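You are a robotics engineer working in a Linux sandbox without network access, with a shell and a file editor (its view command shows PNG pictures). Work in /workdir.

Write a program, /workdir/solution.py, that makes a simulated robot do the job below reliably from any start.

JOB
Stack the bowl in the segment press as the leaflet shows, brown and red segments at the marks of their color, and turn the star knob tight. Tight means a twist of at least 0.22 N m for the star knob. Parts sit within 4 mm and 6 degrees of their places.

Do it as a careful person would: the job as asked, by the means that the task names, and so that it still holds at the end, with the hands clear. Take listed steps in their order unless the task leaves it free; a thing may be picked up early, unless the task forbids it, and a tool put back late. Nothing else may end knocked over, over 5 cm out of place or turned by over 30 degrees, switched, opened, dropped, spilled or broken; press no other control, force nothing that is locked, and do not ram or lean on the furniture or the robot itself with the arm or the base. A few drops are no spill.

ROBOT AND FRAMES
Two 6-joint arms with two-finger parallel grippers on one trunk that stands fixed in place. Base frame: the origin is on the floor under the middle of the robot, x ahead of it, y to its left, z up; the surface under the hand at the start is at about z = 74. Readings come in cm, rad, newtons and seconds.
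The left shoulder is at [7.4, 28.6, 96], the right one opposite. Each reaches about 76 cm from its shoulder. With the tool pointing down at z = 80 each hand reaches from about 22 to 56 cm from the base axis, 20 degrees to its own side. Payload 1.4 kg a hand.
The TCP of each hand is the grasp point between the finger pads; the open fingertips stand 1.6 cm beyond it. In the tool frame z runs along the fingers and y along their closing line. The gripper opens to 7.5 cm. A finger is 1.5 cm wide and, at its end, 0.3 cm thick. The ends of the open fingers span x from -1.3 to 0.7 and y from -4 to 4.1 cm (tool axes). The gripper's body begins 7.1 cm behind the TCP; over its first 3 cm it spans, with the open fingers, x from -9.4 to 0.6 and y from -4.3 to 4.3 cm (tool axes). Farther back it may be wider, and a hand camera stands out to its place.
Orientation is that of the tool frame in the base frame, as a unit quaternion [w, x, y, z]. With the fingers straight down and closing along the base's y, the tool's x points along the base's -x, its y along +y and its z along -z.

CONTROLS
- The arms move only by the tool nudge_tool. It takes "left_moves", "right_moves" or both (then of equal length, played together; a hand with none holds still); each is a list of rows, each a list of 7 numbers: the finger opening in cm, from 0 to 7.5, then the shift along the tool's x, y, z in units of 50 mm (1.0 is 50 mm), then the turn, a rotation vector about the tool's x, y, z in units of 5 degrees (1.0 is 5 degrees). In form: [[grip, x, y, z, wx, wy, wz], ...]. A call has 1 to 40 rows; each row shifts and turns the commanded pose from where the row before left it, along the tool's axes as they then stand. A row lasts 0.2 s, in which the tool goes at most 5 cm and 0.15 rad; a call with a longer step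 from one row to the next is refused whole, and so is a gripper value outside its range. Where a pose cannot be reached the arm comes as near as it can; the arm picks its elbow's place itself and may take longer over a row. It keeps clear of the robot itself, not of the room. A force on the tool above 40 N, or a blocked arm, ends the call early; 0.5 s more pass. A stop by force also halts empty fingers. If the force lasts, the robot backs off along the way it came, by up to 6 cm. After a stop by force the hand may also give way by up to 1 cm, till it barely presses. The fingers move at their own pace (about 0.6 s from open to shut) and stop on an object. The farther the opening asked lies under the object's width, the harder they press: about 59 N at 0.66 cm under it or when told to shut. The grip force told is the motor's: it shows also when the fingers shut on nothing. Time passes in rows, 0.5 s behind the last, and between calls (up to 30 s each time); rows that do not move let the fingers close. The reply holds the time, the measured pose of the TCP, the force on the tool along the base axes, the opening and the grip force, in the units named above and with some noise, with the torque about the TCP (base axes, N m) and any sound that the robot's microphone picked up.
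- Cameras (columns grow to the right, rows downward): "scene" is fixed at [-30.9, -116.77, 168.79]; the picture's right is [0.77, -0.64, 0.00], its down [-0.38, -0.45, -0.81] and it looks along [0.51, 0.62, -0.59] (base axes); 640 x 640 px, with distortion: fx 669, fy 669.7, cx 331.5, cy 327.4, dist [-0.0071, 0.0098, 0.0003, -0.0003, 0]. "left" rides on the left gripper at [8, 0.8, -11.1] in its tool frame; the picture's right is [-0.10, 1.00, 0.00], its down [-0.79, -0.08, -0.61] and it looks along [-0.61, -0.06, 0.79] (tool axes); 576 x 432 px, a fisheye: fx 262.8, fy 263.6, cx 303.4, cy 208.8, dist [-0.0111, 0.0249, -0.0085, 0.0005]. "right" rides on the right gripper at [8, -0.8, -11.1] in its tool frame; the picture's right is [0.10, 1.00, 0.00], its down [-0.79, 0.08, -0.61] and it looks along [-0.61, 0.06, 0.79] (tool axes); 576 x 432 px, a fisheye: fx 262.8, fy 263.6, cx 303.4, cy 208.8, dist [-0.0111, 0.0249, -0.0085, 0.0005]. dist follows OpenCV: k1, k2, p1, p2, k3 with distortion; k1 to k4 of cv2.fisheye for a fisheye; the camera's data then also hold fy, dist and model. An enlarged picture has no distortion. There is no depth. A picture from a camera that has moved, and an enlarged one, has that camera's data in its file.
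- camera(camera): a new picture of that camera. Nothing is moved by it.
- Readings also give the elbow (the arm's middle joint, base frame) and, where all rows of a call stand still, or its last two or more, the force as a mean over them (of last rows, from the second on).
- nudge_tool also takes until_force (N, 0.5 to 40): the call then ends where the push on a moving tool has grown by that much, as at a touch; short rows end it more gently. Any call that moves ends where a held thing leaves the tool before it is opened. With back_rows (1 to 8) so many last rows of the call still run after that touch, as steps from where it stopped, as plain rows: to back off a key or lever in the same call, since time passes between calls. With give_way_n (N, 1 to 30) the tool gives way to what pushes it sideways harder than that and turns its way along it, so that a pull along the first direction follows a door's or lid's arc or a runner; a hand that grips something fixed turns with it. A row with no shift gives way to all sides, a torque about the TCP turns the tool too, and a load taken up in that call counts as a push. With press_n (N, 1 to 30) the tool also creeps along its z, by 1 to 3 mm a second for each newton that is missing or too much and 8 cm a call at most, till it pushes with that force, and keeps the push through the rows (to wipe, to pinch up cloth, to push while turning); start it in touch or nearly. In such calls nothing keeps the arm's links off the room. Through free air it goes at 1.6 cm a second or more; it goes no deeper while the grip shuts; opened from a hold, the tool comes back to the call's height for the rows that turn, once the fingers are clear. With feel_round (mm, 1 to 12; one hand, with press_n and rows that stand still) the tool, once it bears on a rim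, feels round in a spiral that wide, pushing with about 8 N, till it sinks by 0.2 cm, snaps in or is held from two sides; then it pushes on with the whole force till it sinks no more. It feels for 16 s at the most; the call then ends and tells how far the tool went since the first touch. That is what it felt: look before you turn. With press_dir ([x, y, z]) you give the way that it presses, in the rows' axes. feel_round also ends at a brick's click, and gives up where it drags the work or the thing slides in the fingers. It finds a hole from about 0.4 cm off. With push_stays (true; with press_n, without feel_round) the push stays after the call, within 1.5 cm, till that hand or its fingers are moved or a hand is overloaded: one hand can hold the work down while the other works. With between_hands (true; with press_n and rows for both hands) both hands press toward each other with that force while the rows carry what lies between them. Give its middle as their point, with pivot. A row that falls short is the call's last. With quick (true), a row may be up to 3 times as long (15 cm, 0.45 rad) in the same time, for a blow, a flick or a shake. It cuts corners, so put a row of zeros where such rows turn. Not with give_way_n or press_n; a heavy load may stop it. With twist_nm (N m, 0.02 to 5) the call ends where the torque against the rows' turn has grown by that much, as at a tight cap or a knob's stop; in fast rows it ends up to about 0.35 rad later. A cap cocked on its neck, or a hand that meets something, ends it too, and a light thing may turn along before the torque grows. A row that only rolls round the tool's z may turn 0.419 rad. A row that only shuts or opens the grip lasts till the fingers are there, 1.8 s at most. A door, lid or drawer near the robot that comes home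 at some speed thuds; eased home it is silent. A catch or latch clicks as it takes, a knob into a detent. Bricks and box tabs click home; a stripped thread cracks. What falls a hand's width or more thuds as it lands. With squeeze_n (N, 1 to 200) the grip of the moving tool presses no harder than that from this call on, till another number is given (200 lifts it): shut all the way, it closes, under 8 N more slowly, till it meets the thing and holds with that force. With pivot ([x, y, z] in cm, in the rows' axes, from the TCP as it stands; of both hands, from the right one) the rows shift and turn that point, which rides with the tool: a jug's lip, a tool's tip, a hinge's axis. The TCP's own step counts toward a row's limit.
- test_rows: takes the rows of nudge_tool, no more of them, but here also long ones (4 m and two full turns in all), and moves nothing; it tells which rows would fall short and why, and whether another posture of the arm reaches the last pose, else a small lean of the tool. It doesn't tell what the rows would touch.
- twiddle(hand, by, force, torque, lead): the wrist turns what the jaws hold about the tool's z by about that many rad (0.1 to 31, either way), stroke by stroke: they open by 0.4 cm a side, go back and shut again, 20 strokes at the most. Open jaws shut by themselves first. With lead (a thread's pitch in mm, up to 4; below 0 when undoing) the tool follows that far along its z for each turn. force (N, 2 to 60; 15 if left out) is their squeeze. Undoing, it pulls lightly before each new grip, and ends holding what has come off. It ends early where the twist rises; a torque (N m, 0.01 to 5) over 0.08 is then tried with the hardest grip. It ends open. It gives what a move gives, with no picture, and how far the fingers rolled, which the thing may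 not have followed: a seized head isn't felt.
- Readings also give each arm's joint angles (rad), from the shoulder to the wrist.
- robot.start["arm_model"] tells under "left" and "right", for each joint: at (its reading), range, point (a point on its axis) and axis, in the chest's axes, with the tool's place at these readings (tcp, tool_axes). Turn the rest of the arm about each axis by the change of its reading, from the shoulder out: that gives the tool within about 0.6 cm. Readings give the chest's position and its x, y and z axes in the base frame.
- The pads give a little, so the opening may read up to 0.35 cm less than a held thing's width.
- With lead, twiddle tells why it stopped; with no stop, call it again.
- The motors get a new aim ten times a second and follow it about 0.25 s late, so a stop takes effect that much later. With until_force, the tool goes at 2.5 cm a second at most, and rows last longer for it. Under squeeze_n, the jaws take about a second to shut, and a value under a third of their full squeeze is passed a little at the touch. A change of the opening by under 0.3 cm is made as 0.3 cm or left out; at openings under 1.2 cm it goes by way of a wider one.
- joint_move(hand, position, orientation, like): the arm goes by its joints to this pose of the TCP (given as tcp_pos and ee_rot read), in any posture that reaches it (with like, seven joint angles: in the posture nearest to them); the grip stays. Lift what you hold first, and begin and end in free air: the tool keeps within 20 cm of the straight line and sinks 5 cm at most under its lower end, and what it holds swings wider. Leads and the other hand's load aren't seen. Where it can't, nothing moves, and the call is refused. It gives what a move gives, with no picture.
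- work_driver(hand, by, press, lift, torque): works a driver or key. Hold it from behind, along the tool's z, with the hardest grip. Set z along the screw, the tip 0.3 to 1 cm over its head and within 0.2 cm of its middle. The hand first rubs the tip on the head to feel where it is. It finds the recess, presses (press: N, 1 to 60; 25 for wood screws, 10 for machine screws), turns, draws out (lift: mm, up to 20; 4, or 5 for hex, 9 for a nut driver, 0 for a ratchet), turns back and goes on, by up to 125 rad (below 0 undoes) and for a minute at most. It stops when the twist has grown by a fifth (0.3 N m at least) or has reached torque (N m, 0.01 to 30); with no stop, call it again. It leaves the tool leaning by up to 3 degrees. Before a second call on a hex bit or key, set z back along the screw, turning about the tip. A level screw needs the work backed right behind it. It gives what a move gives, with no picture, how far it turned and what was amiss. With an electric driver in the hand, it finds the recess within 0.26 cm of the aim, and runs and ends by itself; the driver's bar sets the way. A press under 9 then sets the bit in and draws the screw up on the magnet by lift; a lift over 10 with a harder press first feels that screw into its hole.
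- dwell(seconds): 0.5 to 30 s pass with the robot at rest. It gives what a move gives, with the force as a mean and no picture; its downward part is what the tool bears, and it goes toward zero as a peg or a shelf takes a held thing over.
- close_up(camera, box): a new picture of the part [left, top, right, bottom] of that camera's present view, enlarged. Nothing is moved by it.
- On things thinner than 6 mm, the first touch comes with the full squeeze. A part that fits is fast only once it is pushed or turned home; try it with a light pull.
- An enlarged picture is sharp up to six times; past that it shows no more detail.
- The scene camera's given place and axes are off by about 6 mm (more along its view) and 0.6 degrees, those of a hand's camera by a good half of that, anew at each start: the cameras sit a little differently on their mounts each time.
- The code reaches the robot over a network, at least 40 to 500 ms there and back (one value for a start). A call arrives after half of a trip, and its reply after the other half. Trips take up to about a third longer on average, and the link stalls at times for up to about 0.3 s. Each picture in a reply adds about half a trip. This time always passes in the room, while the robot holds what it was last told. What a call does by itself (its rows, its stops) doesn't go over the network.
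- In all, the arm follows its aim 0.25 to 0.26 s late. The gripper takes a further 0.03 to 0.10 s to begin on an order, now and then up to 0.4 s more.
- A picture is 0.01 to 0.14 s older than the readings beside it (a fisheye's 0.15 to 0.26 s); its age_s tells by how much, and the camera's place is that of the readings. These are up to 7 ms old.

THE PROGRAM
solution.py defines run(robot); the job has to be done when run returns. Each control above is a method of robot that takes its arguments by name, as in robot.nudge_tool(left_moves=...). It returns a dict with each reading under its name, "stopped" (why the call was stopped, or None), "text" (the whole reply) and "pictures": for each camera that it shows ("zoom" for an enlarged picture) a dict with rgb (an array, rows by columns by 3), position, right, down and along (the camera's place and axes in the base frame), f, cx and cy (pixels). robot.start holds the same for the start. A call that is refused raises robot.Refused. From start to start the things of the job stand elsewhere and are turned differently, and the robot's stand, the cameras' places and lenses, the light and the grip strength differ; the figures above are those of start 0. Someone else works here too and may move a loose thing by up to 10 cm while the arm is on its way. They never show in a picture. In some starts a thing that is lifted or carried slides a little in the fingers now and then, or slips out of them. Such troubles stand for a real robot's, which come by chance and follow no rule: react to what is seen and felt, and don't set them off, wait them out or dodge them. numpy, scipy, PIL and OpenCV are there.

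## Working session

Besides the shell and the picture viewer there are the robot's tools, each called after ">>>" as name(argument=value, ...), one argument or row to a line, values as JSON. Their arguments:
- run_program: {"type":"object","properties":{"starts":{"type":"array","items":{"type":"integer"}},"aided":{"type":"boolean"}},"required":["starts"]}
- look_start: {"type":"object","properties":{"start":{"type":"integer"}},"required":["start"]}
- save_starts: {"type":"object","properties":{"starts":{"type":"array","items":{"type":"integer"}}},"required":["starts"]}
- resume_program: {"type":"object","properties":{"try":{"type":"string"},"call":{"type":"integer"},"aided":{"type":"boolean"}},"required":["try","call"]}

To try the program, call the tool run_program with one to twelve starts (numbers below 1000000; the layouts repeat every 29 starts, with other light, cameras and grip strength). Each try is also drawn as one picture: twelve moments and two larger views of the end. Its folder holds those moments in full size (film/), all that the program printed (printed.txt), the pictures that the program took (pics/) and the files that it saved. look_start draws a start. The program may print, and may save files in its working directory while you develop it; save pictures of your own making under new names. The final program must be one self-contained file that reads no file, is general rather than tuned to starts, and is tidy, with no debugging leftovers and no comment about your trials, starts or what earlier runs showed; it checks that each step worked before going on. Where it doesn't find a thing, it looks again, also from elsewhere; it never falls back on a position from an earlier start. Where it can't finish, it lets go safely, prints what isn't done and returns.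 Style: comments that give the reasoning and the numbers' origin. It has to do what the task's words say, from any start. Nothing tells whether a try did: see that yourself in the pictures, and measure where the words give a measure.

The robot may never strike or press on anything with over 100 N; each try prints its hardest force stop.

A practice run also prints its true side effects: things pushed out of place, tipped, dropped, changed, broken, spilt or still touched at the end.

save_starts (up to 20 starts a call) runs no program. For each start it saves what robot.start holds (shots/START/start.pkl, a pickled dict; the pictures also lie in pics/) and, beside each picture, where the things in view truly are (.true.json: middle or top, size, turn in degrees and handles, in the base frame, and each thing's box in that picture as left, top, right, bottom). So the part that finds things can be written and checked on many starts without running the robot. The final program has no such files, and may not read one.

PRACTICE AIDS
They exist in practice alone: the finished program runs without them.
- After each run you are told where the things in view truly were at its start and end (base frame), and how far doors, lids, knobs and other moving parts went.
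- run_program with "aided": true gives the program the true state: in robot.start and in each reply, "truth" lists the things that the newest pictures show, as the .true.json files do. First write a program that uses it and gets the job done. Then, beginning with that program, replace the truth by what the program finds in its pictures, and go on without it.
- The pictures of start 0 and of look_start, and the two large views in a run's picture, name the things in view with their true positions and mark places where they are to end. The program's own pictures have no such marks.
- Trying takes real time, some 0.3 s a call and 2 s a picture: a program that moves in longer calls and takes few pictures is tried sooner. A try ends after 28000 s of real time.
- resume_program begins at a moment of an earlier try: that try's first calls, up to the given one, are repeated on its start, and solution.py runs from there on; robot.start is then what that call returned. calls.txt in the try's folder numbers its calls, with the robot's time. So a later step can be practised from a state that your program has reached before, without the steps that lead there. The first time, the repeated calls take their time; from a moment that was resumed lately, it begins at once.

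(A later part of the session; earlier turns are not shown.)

```bash
cd /workdir
for k in 3 15 7 9 11; do echo "== $k"; grep -n "stroke\|knob at\|thread\|END\|press [lr]" runs/017_start$k/trace.txt | tail -22 | cut -c1-150; done
```

```text
== 3
575:1813.2 z383 stroke [ -0.1  -0.6 168.1] True False False 4.66
576:1821.1 z384    press right 0.43 660 [ 1.9 -0.   1.  -0.1 -0.2 -0.2]
577:1840.4 z384 stroke [  0.1  -0.8 167.3] True False False 4.28
578:1848.3 z385    press right 0.45 351 [ 1.3 -0.   0.6 -0.2 -0.2 -0. ]
579:1869.4 z385 stroke [  0.1  -0.4 166.6] True False False 4.69
580:1877.4 z386    press right 0.44 692 [ 1.7  0.4  0.7 -0.2 -0.3 -0. ]
581:1896.8 z386 stroke [  0.2  -0.6 165.5] True False False 4.28
582:1904.7 z387    press right 0.45 693 [ 1.2 -0.2  0.6 -0.2 -0.2 -0.1]
583:1925.9 z387 stroke [  0.3  -0.7 164.7] True False False 4.69
584:1933.8 z388    press right 0.44 682 [ 1.5  0.   0.8 -0.2 -0.3 -0. ]
585:1955.1 z388 stroke [  0.1  -0.5 163.7] True False False 4.25
586:1962.9 z389    press right 0.44 685 [ 1.8 -0.   0.9 -0.2 -0.3  0.1]
588:1972.4 z389 stroke [  0.   -0.7 162.9] True True False 4.69
589:1974.9 z390    press right 0.46 380 [ 0.1 -0.6  0.6 -0.1 -0.1  0.1]
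590:1994.7 z390 stroke [ -0.4  -0.2 162.3] True False False 4.22
591:1999.9 z391    press right 0.44 675 [ 1.8  0.1  0.8 -0.1 -0.2 -0.1]
593:2006.1 z391 stroke [  0.1  -0.7 162.7] True True False 4.59
594:2010.1 z392    press right 0.46 382 [ 0.  -0.3  0.7 -0.2  0.  -0. ]
596:2024.5 z392 stroke [  0.   -0.5 162.3] True False True 4.22
597:2027.5 z393    press right 0.46 440 [ 0.8  1.   0.9 -0.1  0.  -0. ]
598:2027.5 z393 knob at [ -0.2  -0.9 163.1]
599:2037.0 z393 END cpu 154.4 wall 2987.37
== 15
374:1290.6 z278    press left 0.6 634 [ 6.4  7.9 -0.1 -0.  -0.3 -3.5]
375:1290.6 z278 thread [ 0.8  0.2  1.8  1.  -0.5 18.8]
376:1321.2 z279 stroke [ -0.   -0.3 169.1] True False False 4.71
377:1345.0 z280 stroke [  0.3  -0.  168.3] True False False 4.29
378:1372.0 z281 stroke [  0.1  -0.3 167.5] True False False 4.71
379:1398.1 z282 stroke [  0.2  -0.1 166.6] True False False 4.29
380:1424.5 z283 stroke [  0.1  -0.2 165.7] True False False 4.68
381:1450.0 z284 stroke [  0.3  -0.3 164.7] True False False 4.26
382:1474.4 z285 stroke [  0.2  -0.2 163.9] True False False 4.68
383:1499.1 z286 stroke [  0.2  -0.2 163. ] True False False 4.26
385:1522.0 z287 stroke [  0.2  -0.2 162.2] True True False 4.68
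387:1538.2 z288 stroke [  0.2   0.1 161.4] True False True 4.2
388:1541.6 z289 knob at [  0.4  -0.1 161.2]
389:1547.3 z289 END cpu 78.5 wall 2081.87
== 7
451:1362.9 z336 thread [-0.8 -1.3  0.8 -1.6  0.5 22.5]
452:1392.8 z337 stroke [  0.1   0.3 168.8] True False False 4.68
453:1417.8 z338 stroke [  0.1   0.3 168. ] True False False 4.26
454:1446.0 z339 stroke [  0.1   0.2 167.1] True False False 4.71
455:1468.1 z340 stroke [  0.    0.1 166.4] True False False 4.29
456:1495.0 z341 stroke [  0.2   0.1 165.3] True False False 4.71
457:1518.5 z342 stroke [  0.    0.3 164.5] True False False 4.26
458:1541.9 z343 stroke [  0.2   0.2 163.5] True False False 4.68
459:1571.2 z344 stroke [  0.    0.3 162.8] True False False 4.24
461:1592.3 z345 stroke [  0.1   0.1 161.9] True True False 4.68
462:1613.9 z346 stroke [  0.2  -0.3 162. ] True False False 4.19
464:1624.9 z347 stroke [  0.1   0.1 161.5] True True False 4.26
465:1647.2 z348 stroke [  0.3  -0.4 162.1] True False False 4.21
467:1658.0 z349 stroke [  0.1   0.1 161.5] True True False 4.68
469:1674.2 z350 stroke [  0.3  -0.4 162. ] True False True 4.21
470:1677.3 z351 knob at [  0.2  -0.1 163.1]
471:1682.2 z351 END cpu 93.22 wall 2349.07
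== 9
393:1354.6 z297    press left 0.46 359 [-0.4  1.6  1.1 -0.2  0.  -3.5]
394:1354.6 z297 thread [-0.3 -0.9  0.2 -1.5  0.6 17.6]
395:1383.1 z298 stroke [  0.1   0.  169.1] True False False 4.68
396:1407.0 z299 stroke [  0.   -0.1 168.3] True False False 4.28
397:1435.7 z300 stroke [  0.1   0.1 167.3] True False False 4.68
398:1464.0 z301 stroke [  0.    0.1 166.6] True False False 4.28
399:1491.8 z302 stroke [  0.2   0.2 165.5] True False False 4.68
400:1521.5 z303 stroke [  0.1  -0.  164.6] True False False 4.28
402:1547.4 z304 stroke [  0.3   0.  163.9] True False False 4.68
403:1574.2 z305 stroke [  0.2  -0.2 162.9] True False False 4.25
405:1595.6 z306 stroke [  0.1  -0.3 161.8] True True False 4.65
406:1620.6 z307 stroke [  0.1  -0.1 162.4] True False False 4.19
408:1632.7 z308 stroke [  0.2   0.1 161.6] True True False 4.25
409:1654.1 z309 stroke [  0.2  -0.4 162.1] True False False 4.22
411:1665.6 z310 stroke [  0.    0.1 161.7] True True False 4.65
413:1682.7 z311 stroke [  0.1  -0.3 162. ] True False True 4.19
414:1686.0 z312 knob at [  0.1  -0.2 163.2]
415:1691.1 z312 END cpu 91.57 wall 2454.81
== 11
352:1030.4 z271 thread [-0.3  0.2  0.7  0.3 -0.1 28. ]
353:1058.3 z272 stroke [ -0.5  -0.7 168.9] True False False 4.29
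354:1084.8 z273 stroke [ -0.3  -0.8 168.1] True False False 4.69
355:1107.4 z274 stroke [ -0.4  -0.8 167.1] True False False 4.28
356:1130.9 z275 stroke [ -0.3  -0.6 166.2] True False False 4.67
357:1152.9 z276 stroke [ -0.3  -0.6 165.5] True False False 4.39
358:1180.7 z277 stroke [ -0.3  -0.8 164.5] True False False 4.64
359:1208.2 z278 stroke [ -0.4  -0.6 163.6] True False False 4.26
360:1234.3 z279 stroke [ -0.2  -0.7 162.7] True False False 4.67
362:1256.2 z280 stroke [ -0.4  -0.5 162. ] True True False 4.26
364:1271.2 z281 stroke [ -0.4   0.2 161.7] True False True 4.2
365:1274.3 z282 knob at [  0.2  -0.2 162.9]
366:1281.8 z282 END cpu 76.08 wall 1817.0
```

```bash
cd /workdir; ls; ls dev dev/src runs; wc -l dev/src/*
```

```text
dev
pics
runs
shots
solution.py
start0
dev:
ba.py
base0.py
both.sh
build.py
calibrated.pkl
cam0.py
exp1.py
fingerfit.py
hook.py
hook0.py
kin0.py
mont.py
mounts.pkl
offline.py
opt_rod.py
partfit.py
pressfit.py
replay.py
res_data.py
resume.py
show.py
sightings.pkl
src
src_run013
t_cal.py
t_cal2.py
t_cal3.py
t_col.py
t_dbg.py
t_find.py
t_hand.py
t_parts.py
t_plan.py
t_press.py
t_seat.py
t_wash.py
t_why.py
tools.py
w_world.py

dev/src:
10_geometry.py
20_shapes.py
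30_view.py
35_press.py
37_parts.py
38_find.py
40_chain.py
45_hand.py
50_arm.py
55_room.py
60_plan.py
70_sight.py
80_job.py

runs:
003_start0
004_start3
005_start0
006_start0
007_start0
008_start0
009_start3
009_start7
010_start14
010_start15
010_start17
010_start23
010_start25
010_start28
010_start3
010_start8
011_start0
011_start1
012_start0
012_start1
012_start11
012_start2
012_start5
012_start9
013_start0
013_start1
013_start2
013_start4
013_start5
013_start9
014_start5
015_start5
016_start5
017_start0
017_start11
017_start15
017_start17
017_start25
017_start3
017_start4
017_start5
017_start7
017_start9
    85 dev/src/10_geometry.py
   118 dev/src/20_shapes.py
   242 dev/src/30_view.py
    87 dev/src/35_press.py
   122 dev/src/37_parts.py
   299 dev/src/38_find.py
   104 dev/src/40_chain.py
    39 dev/src/45_hand.py
   287 dev/src/50_arm.py
   132 dev/src/55_room.py
   175 dev/src/60_plan.py
   262 dev/src/70_sight.py
   407 dev/src/80_job.py
  2359 total
```

```bash
cd /workdir/dev/src; cat 80_job.py
```

```text
# ---------------------------------------------------------------------------------------------
# The job: carrying the parts to their seats in the leaflet's order, and turning the knob.
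# ---------------------------------------------------------------------------------------------
SQUEEZE = 50  # N; at half of that, a segment that touches a rim turns between the pads
ROLL = 1.85  # the wrist rolls by 2.06 either way
KNOB_GRIP = pose(DOWN, 1.45 * Z)  # the fingertips reach to the underside of the lobes


def leaflet():
    """The seats, step by step. Heights add up from the parts' own; a ring meets the spider's step at its rim.

    The knob's seat is where it stands on the start of the thread.
    """
    pockets = [Seat(kind, FLOOR, 6.69, angle, DIVIDER_TOP)
               for kind, angle in zip([PADAUK, MAPLE, WALNUT, MAPLE] * 3, POCKETS)]
    rings = [[Seat(kind, 4.8 + 1.9 * level, rim=5.75 + 1.93 * level)] for level, kind in enumerate(RINGS)]
    return [pockets[::2], pockets[1::2], [Seat(SPIDER, 3.3, angle=60 * DEG)], *rings,
            [Seat(DISC, 10.6)], [Seat(WASHER, 13.6)], [Seat(KNOB, 15.6)]]


class Slipped(Exception):
    """The part has left the fingers."""


class Job(Lookout):
    def __init__(self, robot):
        super().__init__(robot)
        self.steps, self.tight = leaflet(), False

    def open_seats(self):
        """The empty seats of the first step that is not done."""
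        return next(filter(None, ([seat for seat in step if seat.thing is None] for step in self.steps)), [])

    def work(self):
        for _ in range(100):  # 19 parts, some of which are carried twice or need a second attempt
            if self.open_seats():
                self.carry(self.choose(self.open_seats()))
            elif self.tighten(self.steps[-1][0]):
                return
        raise Stuck("too many attempts failed")

    def finish(self):
        """Put down what is still held, and take the hands away."""
        for arm in self.arms:
            if arm.load:
                self.set_aside(arm.load)
        for arm in self.arms:
            self.travel(arm, self.overhead(arm, 55 * DEG))

    def undone(self):
        missing = collections.Counter(seat.kind.name for step in self.steps for seat in step if seat.thing is None)
        return [f"{count} x {name} not in the press" for name, count in missing.items()] + \
            ["the star knob is not tight"] * (not self.tight)

    # ----- Choosing and taking a part -----

    def choose(self, seats):
        """The cheapest carry that serves these seats. If there is none, the parts are looked at anew."""
        room = self.room
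        wanted = [t for t in room.things if t.seat is None and any(seat.kind is t.kind for seat in seats)]
        for attempt in range(4):
            for thing in room.things:
                if attempt and thing in wanted and not thing.lost:
                    self.review(thing)
                if thing.lost and (thing in wanted or thing.pose is not None) and (attempt or not thing.hunted):
                    self.hunt(thing, attempt > 1)
                    thing.hunted = thing.lost
            plan = self.best_plan([thing for thing in wanted if not thing.lost], seats)
            if plan:
                return plan
        raise Stuck(f"no way was found to bring a {wanted[0].kind.name} to the press")

    def best_plan(self, things, seats):
        """A part that lies loose on the press goes first; parts that have given trouble go last."""
        def distance(thing):
            return norm((thing.pose - self.room.press)[:2, 3])

        things, plans = [thing for thing in things if distance(thing) < 9.5] or things, []
        for effort in range(3):
            for thing in sorted(things, key=lambda thing: distance(thing) + 20 * thing.failures):
                plans.append(Plan(self.room, thing, self.seats_for(thing, seats), effort))
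                if effort and plans[-1].cost < np.inf:
                    break
            best = min(plans, key=lambda plan: plan.cost + 3 * plan.thing.failures, default=None)
            if best and best.cost < (np.inf if effort else 1.7 * CARRY_COST):
                return best
        return None

    def seats_for(self, thing, seats):
        loose = [t.body for t in self.room.things if t.seat is None and not t.lost and t is not thing]
        return [seat for seat in seats if seat.kind is thing.kind
                and all(apart((seat.kind.solids, self.room.press @ seat.pose), body, 0.1) > -0.1 for body in loose)]

    def carry(self, plan):
        arm, thing = plan.arm, plan.thing
        try:
            if self.pick(plan):
                self.deliver(plan)
        except Slipped:
            thing.pose, thing.lost, arm.load = arm.tool @ inverse(plan.grip), True, None
            arm.set_grip(plan.pinch.width + plan.spare(plan.seat)[0])
            arm.glide(shift(Z * 2) @ arm.tool)

    def pick(self, plan):
        """Take the thing as planned and lift it. Returns whether the fingers closed on it."""
        arm, thing, kind, width = plan.arm, plan.thing, plan.thing.kind, plan.pinch.width
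        thing.failures += 1
        arm.grip = width + plan.spare()[0]
        for _ in range(3):
            expected = thing.pose @ plan.grip
            if not self.travel(arm, arm.joints_for(shift(approach(kind, thing.pose, expected)) @ expected)):
                return False
            self.observe(arm, arm.look_round(), thing)
            plan.obstacles, tool = self.room.obstacles(thing), thing.pose @ plan.grip
            miss = gap(expected, tool)
            if thing.lost or norm(miss[3:]) > 0.3 or not plan.is_clear(arm, thing.pose, plan.grip, width):
                thing.failures -= 0.7
                return False
            if norm(miss[:3]) < 1.2:
                break
        away, lift = approach(kind, thing.pose, tool), self.room.lift(thing)
        stopped = arm.glide(shift(2.5 * unit(away)) @ tool, still=0, free=False) or arm.glide(shift(0.25 * Z) @ tool)
        if not stopped:
            arm.settle(tool, 0.12)
            grip = inverse(thing.pose) @ arm.tool
            # Closing centres the part.
            plan.grip = grip @ shift(Y * carry(inverse(grip) @ plan.grip, Z * TIP)[1])
            arm.set_grip(0.0, squeeze_n=SQUEEZE)
        if stopped or not self.holds(plan):
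            arm.set_grip(width + plan.spare()[0])
            arm.glide(shift(away) @ arm.tool)
            return False
        arm.load = plan
        arm.glide(shift(Z * lift) @ arm.tool, free=lift == HOVER)
        return True

    def holds(self, plan):
        return max(plan.pinch.width - 0.9, 0.2) < plan.arm.opening < plan.pinch.width + 0.7

    def inspect(self, plan, doubt):
        """Make sure that the part is still held, and see how. Returns the picture."""
        if plan.arm.interrupted:
            plan.arm.set_grip(0.0)
        if not self.holds(plan):
            raise Slipped
        view = plan.arm.look_round()
        self.see_held(view, plan, doubt)
        return view

    # ----- Carrying it, and putting it down on the board -----

    def deliver(self, plan):
        """Bring the held part to where it is to go. If the grip will not do for that, plan anew with it."""
        arm, aside = plan.arm, False
        for _ in range(6):
            self.inspect(plan, -1)
            tool = self.release_pose(plan)
            if aside or not plan.is_clear(arm, tool @ inverse(plan.grip), plan.grip, plan.pinch.width, plan.seat):
                if not self.replan(plan, aside):
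                    break
                tool = self.release_pose(plan)
            above = shift(Z * (plan.seat.arrival if plan.seat else HOVER)) @ tool
            q = arm.joints_for(above)
            arrived = self.travel(arm, q if arm.leeway(q) > 0.03 else arm.nearest(above, arm.joints))
            if arrived and (self.insert(plan) if plan.seat else self.lay_down(plan)):
                return
            aside = not arm.interrupted
        self.set_aside(plan)

    def release_pose(self, plan):
        """The tool's pose for letting go, with the grip as it truly is."""
        kind = plan.thing.kind
        if plan.seat:
            return kind.like(self.room.press @ plan.seat.pose, plan.tool @ inverse(plan.grip)) @ plan.grip
        T = plan.target
        return shift(Z * (BOARD + kind.drop(T) - T[2, 3])) @ kind.like(T, plan.tool @ inverse(plan.grip)) @ plan.grip

    def replan(self, plan, aside):
        seats = self.seats_for(plan.thing, self.open_seats())
        for effort in range(3):
            other = Plan(self.room, plan.thing, seats, effort, plan, aside)
            if other.cost < np.inf:
                plan.seat, plan.tool, plan.target, plan.effort = other.seat, other.tool, other.target, effort
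                return True
        return False

    def let_go(self, plan, away):
        """Open as widely as there is room for, since the hand sways by some mm as it starts to rise, and leave."""
        arm, bodies = plan.arm, self.room.bodies()

        def closeness(opening):
            return sum(np.exp(-4 * apart((hand(opening, arm.side), arm.tool), body, 1.5)) for body in bodies)

        arm.load = None
        arm.set_grip(min(np.minimum(plan.pinch.width + np.array([0.7, 1.3, 1.9, 2.5]), 7.5), key=closeness))
        arm.glide(shift(away) @ arm.tool, free=False)

    def lay_down(self, plan):
        arm, thing, kind = plan.arm, plan.thing, plan.thing.kind
        self.observe(arm, self.inspect(plan, 0.05), held=thing)
        arm.glide(shift(Z * (BOARD + kind.drop(thing.pose) - thing.pose[2, 3])) @ arm.tool, 0.25, free=False)
        T = arm.tool @ inverse(plan.grip)
        R = turn_onto(T[:3, :3] @ kind.nearest_rest(T)[0], -Z) @ T[:3, :3]
        T = pose(R, [*T[:2, 3], BOARD + kind.drop(R)])
        self.let_go(plan, approach(kind, T, arm.tool))
        thing.pose, thing.failures = T, min(thing.failures, 0.5)
        self.observe(arm, arm.look_round(), thing)
        return True

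    def set_aside(self, plan):
        """Put the part on a free spot, tilted as it is; failing that, on whatever is under it."""
        arm, thing, kind = plan.arm, plan.thing, plan.thing.kind
        T, plan.obstacles = arm.tool @ inverse(plan.grip), self.room.obstacles(thing)
        for spot, yaw in itertools.product(self.room.free_spots(thing), wrap(POCKETS)):
            tool = pose(turn(Z * yaw) @ T[:3, :3], spot + Z * kind.drop(T)) @ plan.grip
            if plan.is_clear(arm, tool @ inverse(plan.grip), plan.grip, plan.pinch.width) and \
                    self.travel(arm, arm.joints_for(shift(Z * HOVER) @ tool)):
                break
        T = arm.tool @ inverse(plan.grip)
        arm.glide(shift(Z * (BOARD + kind.drop(T) - T[2, 3])) @ arm.tool, 0.2, free=False, until_force=20)
        self.let_go(plan, Z * HOVER)
        thing.lost = True

    # ----- Putting it into the press -----

    def sight(self, plan, doubt=0.2):
        """From one picture: the grip, and the pose that the part is to have in its seat."""
        arm, thing = plan.arm, plan.thing
        press = self.see_press(arm, self.inspect(plan, doubt), thing)
        thing.pose = arm.tool @ inverse(plan.grip)
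        return thing.kind.like((self.room.press if press is None else press) @ plan.seat.pose, thing.pose)

    def steer(self, plan, goal, **options):
        """A small move of the held part toward a pose, judged at the middle of its underside."""
        point = carry(plan.arm.tool @ inverse(plan.grip), -Z * plan.thing.kind.half)
        return plan.arm.correct(goal @ plan.grip, point=point, **options)

    def miss(self, plan, goal):
        """The step that would bring the middle of the held part's underside to where a pose has it."""
        below = shift(-Z * plan.thing.kind.half)
        return gap(plan.arm.tool @ inverse(plan.grip) @ below, goal @ below)

    def height(self, plan, target):
        return (inverse(target) @ plan.arm.tool @ inverse(plan.grip))[2, 3]

    def line_up(self, plan, target, offset):
        """Come down to the gate in short steps, so that most joints keep their way while errors are taken out."""
        up = plan.seat.gate
        plan.arm.glide(shift(Z * (up + 1.0) + offset) @ target @ plan.grip)
        for height in (0.6, 0.25, 0, 0, 0, 0, None):
            target = self.sight(plan)
            miss = self.miss(plan, shift(offset) @ target @ shift(Z * up))
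            say("gate", miss * MM)
            if height is None or norm(miss[:2]) < plan.seat.play and norm(miss[3:]) < 0.03 and miss[2] > -0.45:
                break
            if not self.steer(plan, shift(offset) @ target @ shift(Z * (up + height))) and not height:
                break
        return target

    def enter(self, plan, target, offset):
        """Go down past the rim. Returns the seat's pose as seen anew, and whether the part went in.

        The arm presses with 15 N for each cm that it is held back, so it is led by half a cm at the most. Where
        the part stands on the rim, it is led sideways too, further each time, until friction lets it slide in.
        """
        end, stalls = max(plan.seat.gate - 1.3, 0), 0
        while stalls < 4 and self.height(plan, target) > end + 0.12:
            before, lead = self.height(plan, target), 0.25 if stalls else 0.5
            goal = shift(offset) @ target @ shift(Z * max(before - lead, end - 0.08))
            self.steer(plan, goal, pace=0.12, free=False)
            say("  step", self.miss(plan, target @ shift(Z * end)) * MM, plan.arm.force)
            if self.height(plan, target) > before - 0.1:
                stalls, target = stalls + 1, self.sight(plan)
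                miss = self.miss(plan, target)
                offset = offset + 1.3 * miss[:3] * [1, 1, 0]
                offset *= min(1, 0.4 / max(norm(offset), 1e-6))
                say("  stall", miss * MM, offset * 10)
                if norm(miss[3:]) > 0.1 or -miss[2] < end + 0.25:
                    break
            else:
                offset = 0.5 * offset
        target = self.sight(plan)
        say("down", self.miss(plan, target @ shift(Z * end)) * MM)
        return target, self.height(plan, target) < end + (0.45 if end else 0.25)

    def insert(self, plan):
        """Put the held part into its seat and let go. Returns False if it is still held, over the seat."""
        arm, thing, kind, seat = plan.arm, plan.thing, plan.thing.kind, plan.seat
        for attempt in range(5):
            offset = polar(0.08 * (attempt > 1), 2.1 * attempt)
            target = self.line_up(plan, self.sight(plan, 0.03 - 0.1 * attempt), offset)
            target, entered = self.enter(plan, target, offset)
            if entered and (kind is not KNOB or self.start_thread(plan)):
                break
            arm.glide(shift(Z * (seat.arrival - self.height(plan, target))) @ arm.tool)
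        else:
            return False
        if kind is KNOB:
            self.let_go(plan, 0 * Z)
            thing.seat, seat.thing = inverse(self.room.press) @ thing.pose, thing
            return True
        while self.height(plan, target) > 0.15:
            before = self.height(plan, target)
            arm.glide(shift(Z * (0.5 if before > 1 else -0.08)) @ target @ plan.grip, 0.2, free=False)
            if self.height(plan, target) > before - 0.15:
                break
        if seat.gate > 1.3:
            target = self.sight(plan)
            say("seat", gap(thing.pose, target) * MM, arm.force)
        self.let_go(plan, Z * max(HOVER, approach(kind, target, arm.tool)[2]))
        thing.pose = target
        self.confirm(arm, thing, seat)
        return True

    def confirm(self, arm, thing, seat):
        """Count a part as seated if a picture shows it well within the 4 mm and 6 degrees allowed."""
        point, share = thing.pose[:3, 3], 0.8 if thing.failures < 2 else 0.92
        for _ in itertools.chain([None], self.visit(arm, point, 20, 3)):
            view = arm.look_round()
            fit, miss = self.sits(arm, view, thing, seat)
            say("LEFT", thing.kind.name, miss * MM, fit.match, fit.count)
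            notefit("left", view, thing.kind.name, fit)
            if fit.match > 0.5 and norm(miss[:3]) < share * 0.4 and norm(miss[3:]) < share * 6 * DEG:
                thing.seat, seat.thing = thing.kind.like(seat.pose, inverse(self.room.press) @ fit.pose), thing
                return
        thing.lost = True

    # ----- The star knob -----

    def roll(self, arm):
        """How far the hand is rolled clockwise from the way in which its arm points at the press."""
        return wrap(np.arctan2(*(self.room.press[:3, 3] - arm.foot)[1::-1]) - yaw_of(arm.tool[:3, :3] @ DOWN))

    def wind(self, arm, grip, height, roll, pace, **options):
        """Take the hand round the rod to that roll, as if it held the knob with its middle at that height."""
        yaw, angle = yaw_of(arm.tool @ inverse(grip)), roll - self.roll(arm)
        place = self.room.press[:3, 3] + Z * height
        return arm.trace([pose(turn(Z * (yaw - part)), place) @ grip
                          for part in np.linspace(0, angle, int(abs(angle) / 0.15) + 2)[1:]], pace, **options)

    def start_thread(self, plan):
        """Turn the held knob back and then forward under a light push. Returns whether it sits on the rod then.

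        If it does not, it is turned back again, so that no thread that has caught can lift the press.
        """
        height = plan.seat.pose[2, 3] - 0.15
        for roll in (-ROLL, ROLL):
            self.wind(plan.arm, plan.grip, height, roll, 0.6, free=False)
        miss = self.miss(plan, self.sight(plan))
        say("thread", miss * MM)
        if norm(miss[:2]) < 0.17 and miss[2] > -0.15:
            return True
        self.wind(plan.arm, plan.grip, height, -ROLL, 0.6, free=False)
        return False

    def tighten(self, seat):
        """Run the knob down in light, quick strokes, and tighten it in a firm, slow one. Returns whether it is tight.

        Stops on torque leave out the joints' friction, so one at 0.35 N m is safely over the 0.22 asked for.
        """
        thing, press = seat.thing, self.room.press
        arm = min(self.arms, key=lambda arm: norm(arm.foot - press[:3, 3]))
        height, snug = seat.pose[2, 3] - 0.4, False  # half way down the thread's free length
        tool = pose(turn(Z * np.arctan2(*(press[:3, 3] - arm.foot)[1::-1])), press[:3, 3] + Z * height) @ KNOB_GRIP
        arm.set_grip(6.2)
        if norm((arm.tool - tool)[:3, 3]) > 1.5:
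            if not self.travel(arm, arm.nearest(shift(Z * 3.5) @ tool, self.overhead(arm, 0))) or arm.glide(tool):
                return False
        for _ in range(24):
            self.wind(arm, KNOB_GRIP, height, -0.8 if snug else -ROLL, 1)
            seen = self.see_knob(arm, thing)
            if snug and seen:  # two lobes on each pad, so that closing does not turn it
                askew = wrap(yaw_of(arm.tool) - yaw_of(thing.pose), 60 * DEG)
                self.wind(arm, KNOB_GRIP, height, self.roll(arm) + askew, 0.5)
            self.wind(arm, KNOB_GRIP, height, self.roll(arm), 0.3)
            arm.set_grip(0.0, squeeze_n=40 if snug else 12)
            if not 3.8 < arm.opening < 5.2:
                thing.lost, thing.seat, seat.thing = True, None, None
            elif snug:
                stopped = self.wind(arm, KNOB_GRIP, height - 0.1, self.roll(arm) + 0.45, 0.09, free=False, twist_nm=0.35)
                self.tight, snug = "torque" in (stopped or ""), False
            else:
                snug = bool(self.wind(arm, KNOB_GRIP, height - 0.1, ROLL, 0.7, free=False, twist_nm=0.15))
            say("stroke", thing.seat is not None and thing.seat[:3, 3] * 10, seen, snug, self.tight, arm.opening)
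            arm.set_grip(6.2)
            if self.tight or thing.lost:
                break
        arm.glide(shift(Z * 3.5) @ arm.tool, free=False)
        if self.tight and self.see_knob(arm, thing) and thing.seat[2, 3] > height:
            self.tight = False
            raise Stuck("the star knob has jammed before it reached the washer")
        say("knob at", thing.seat is not None and thing.seat[:3, 3] * 10)
        return self.tight


def run(robot):
    job = Job(robot)
    try:
        try:
            job.prepare()
            job.work()
        finally:
            job.finish()
    except (Stuck, robot.Refused) as reason:
        print("Stopped:", reason)
    for item in job.undone():
        print("Not done:", item)
```

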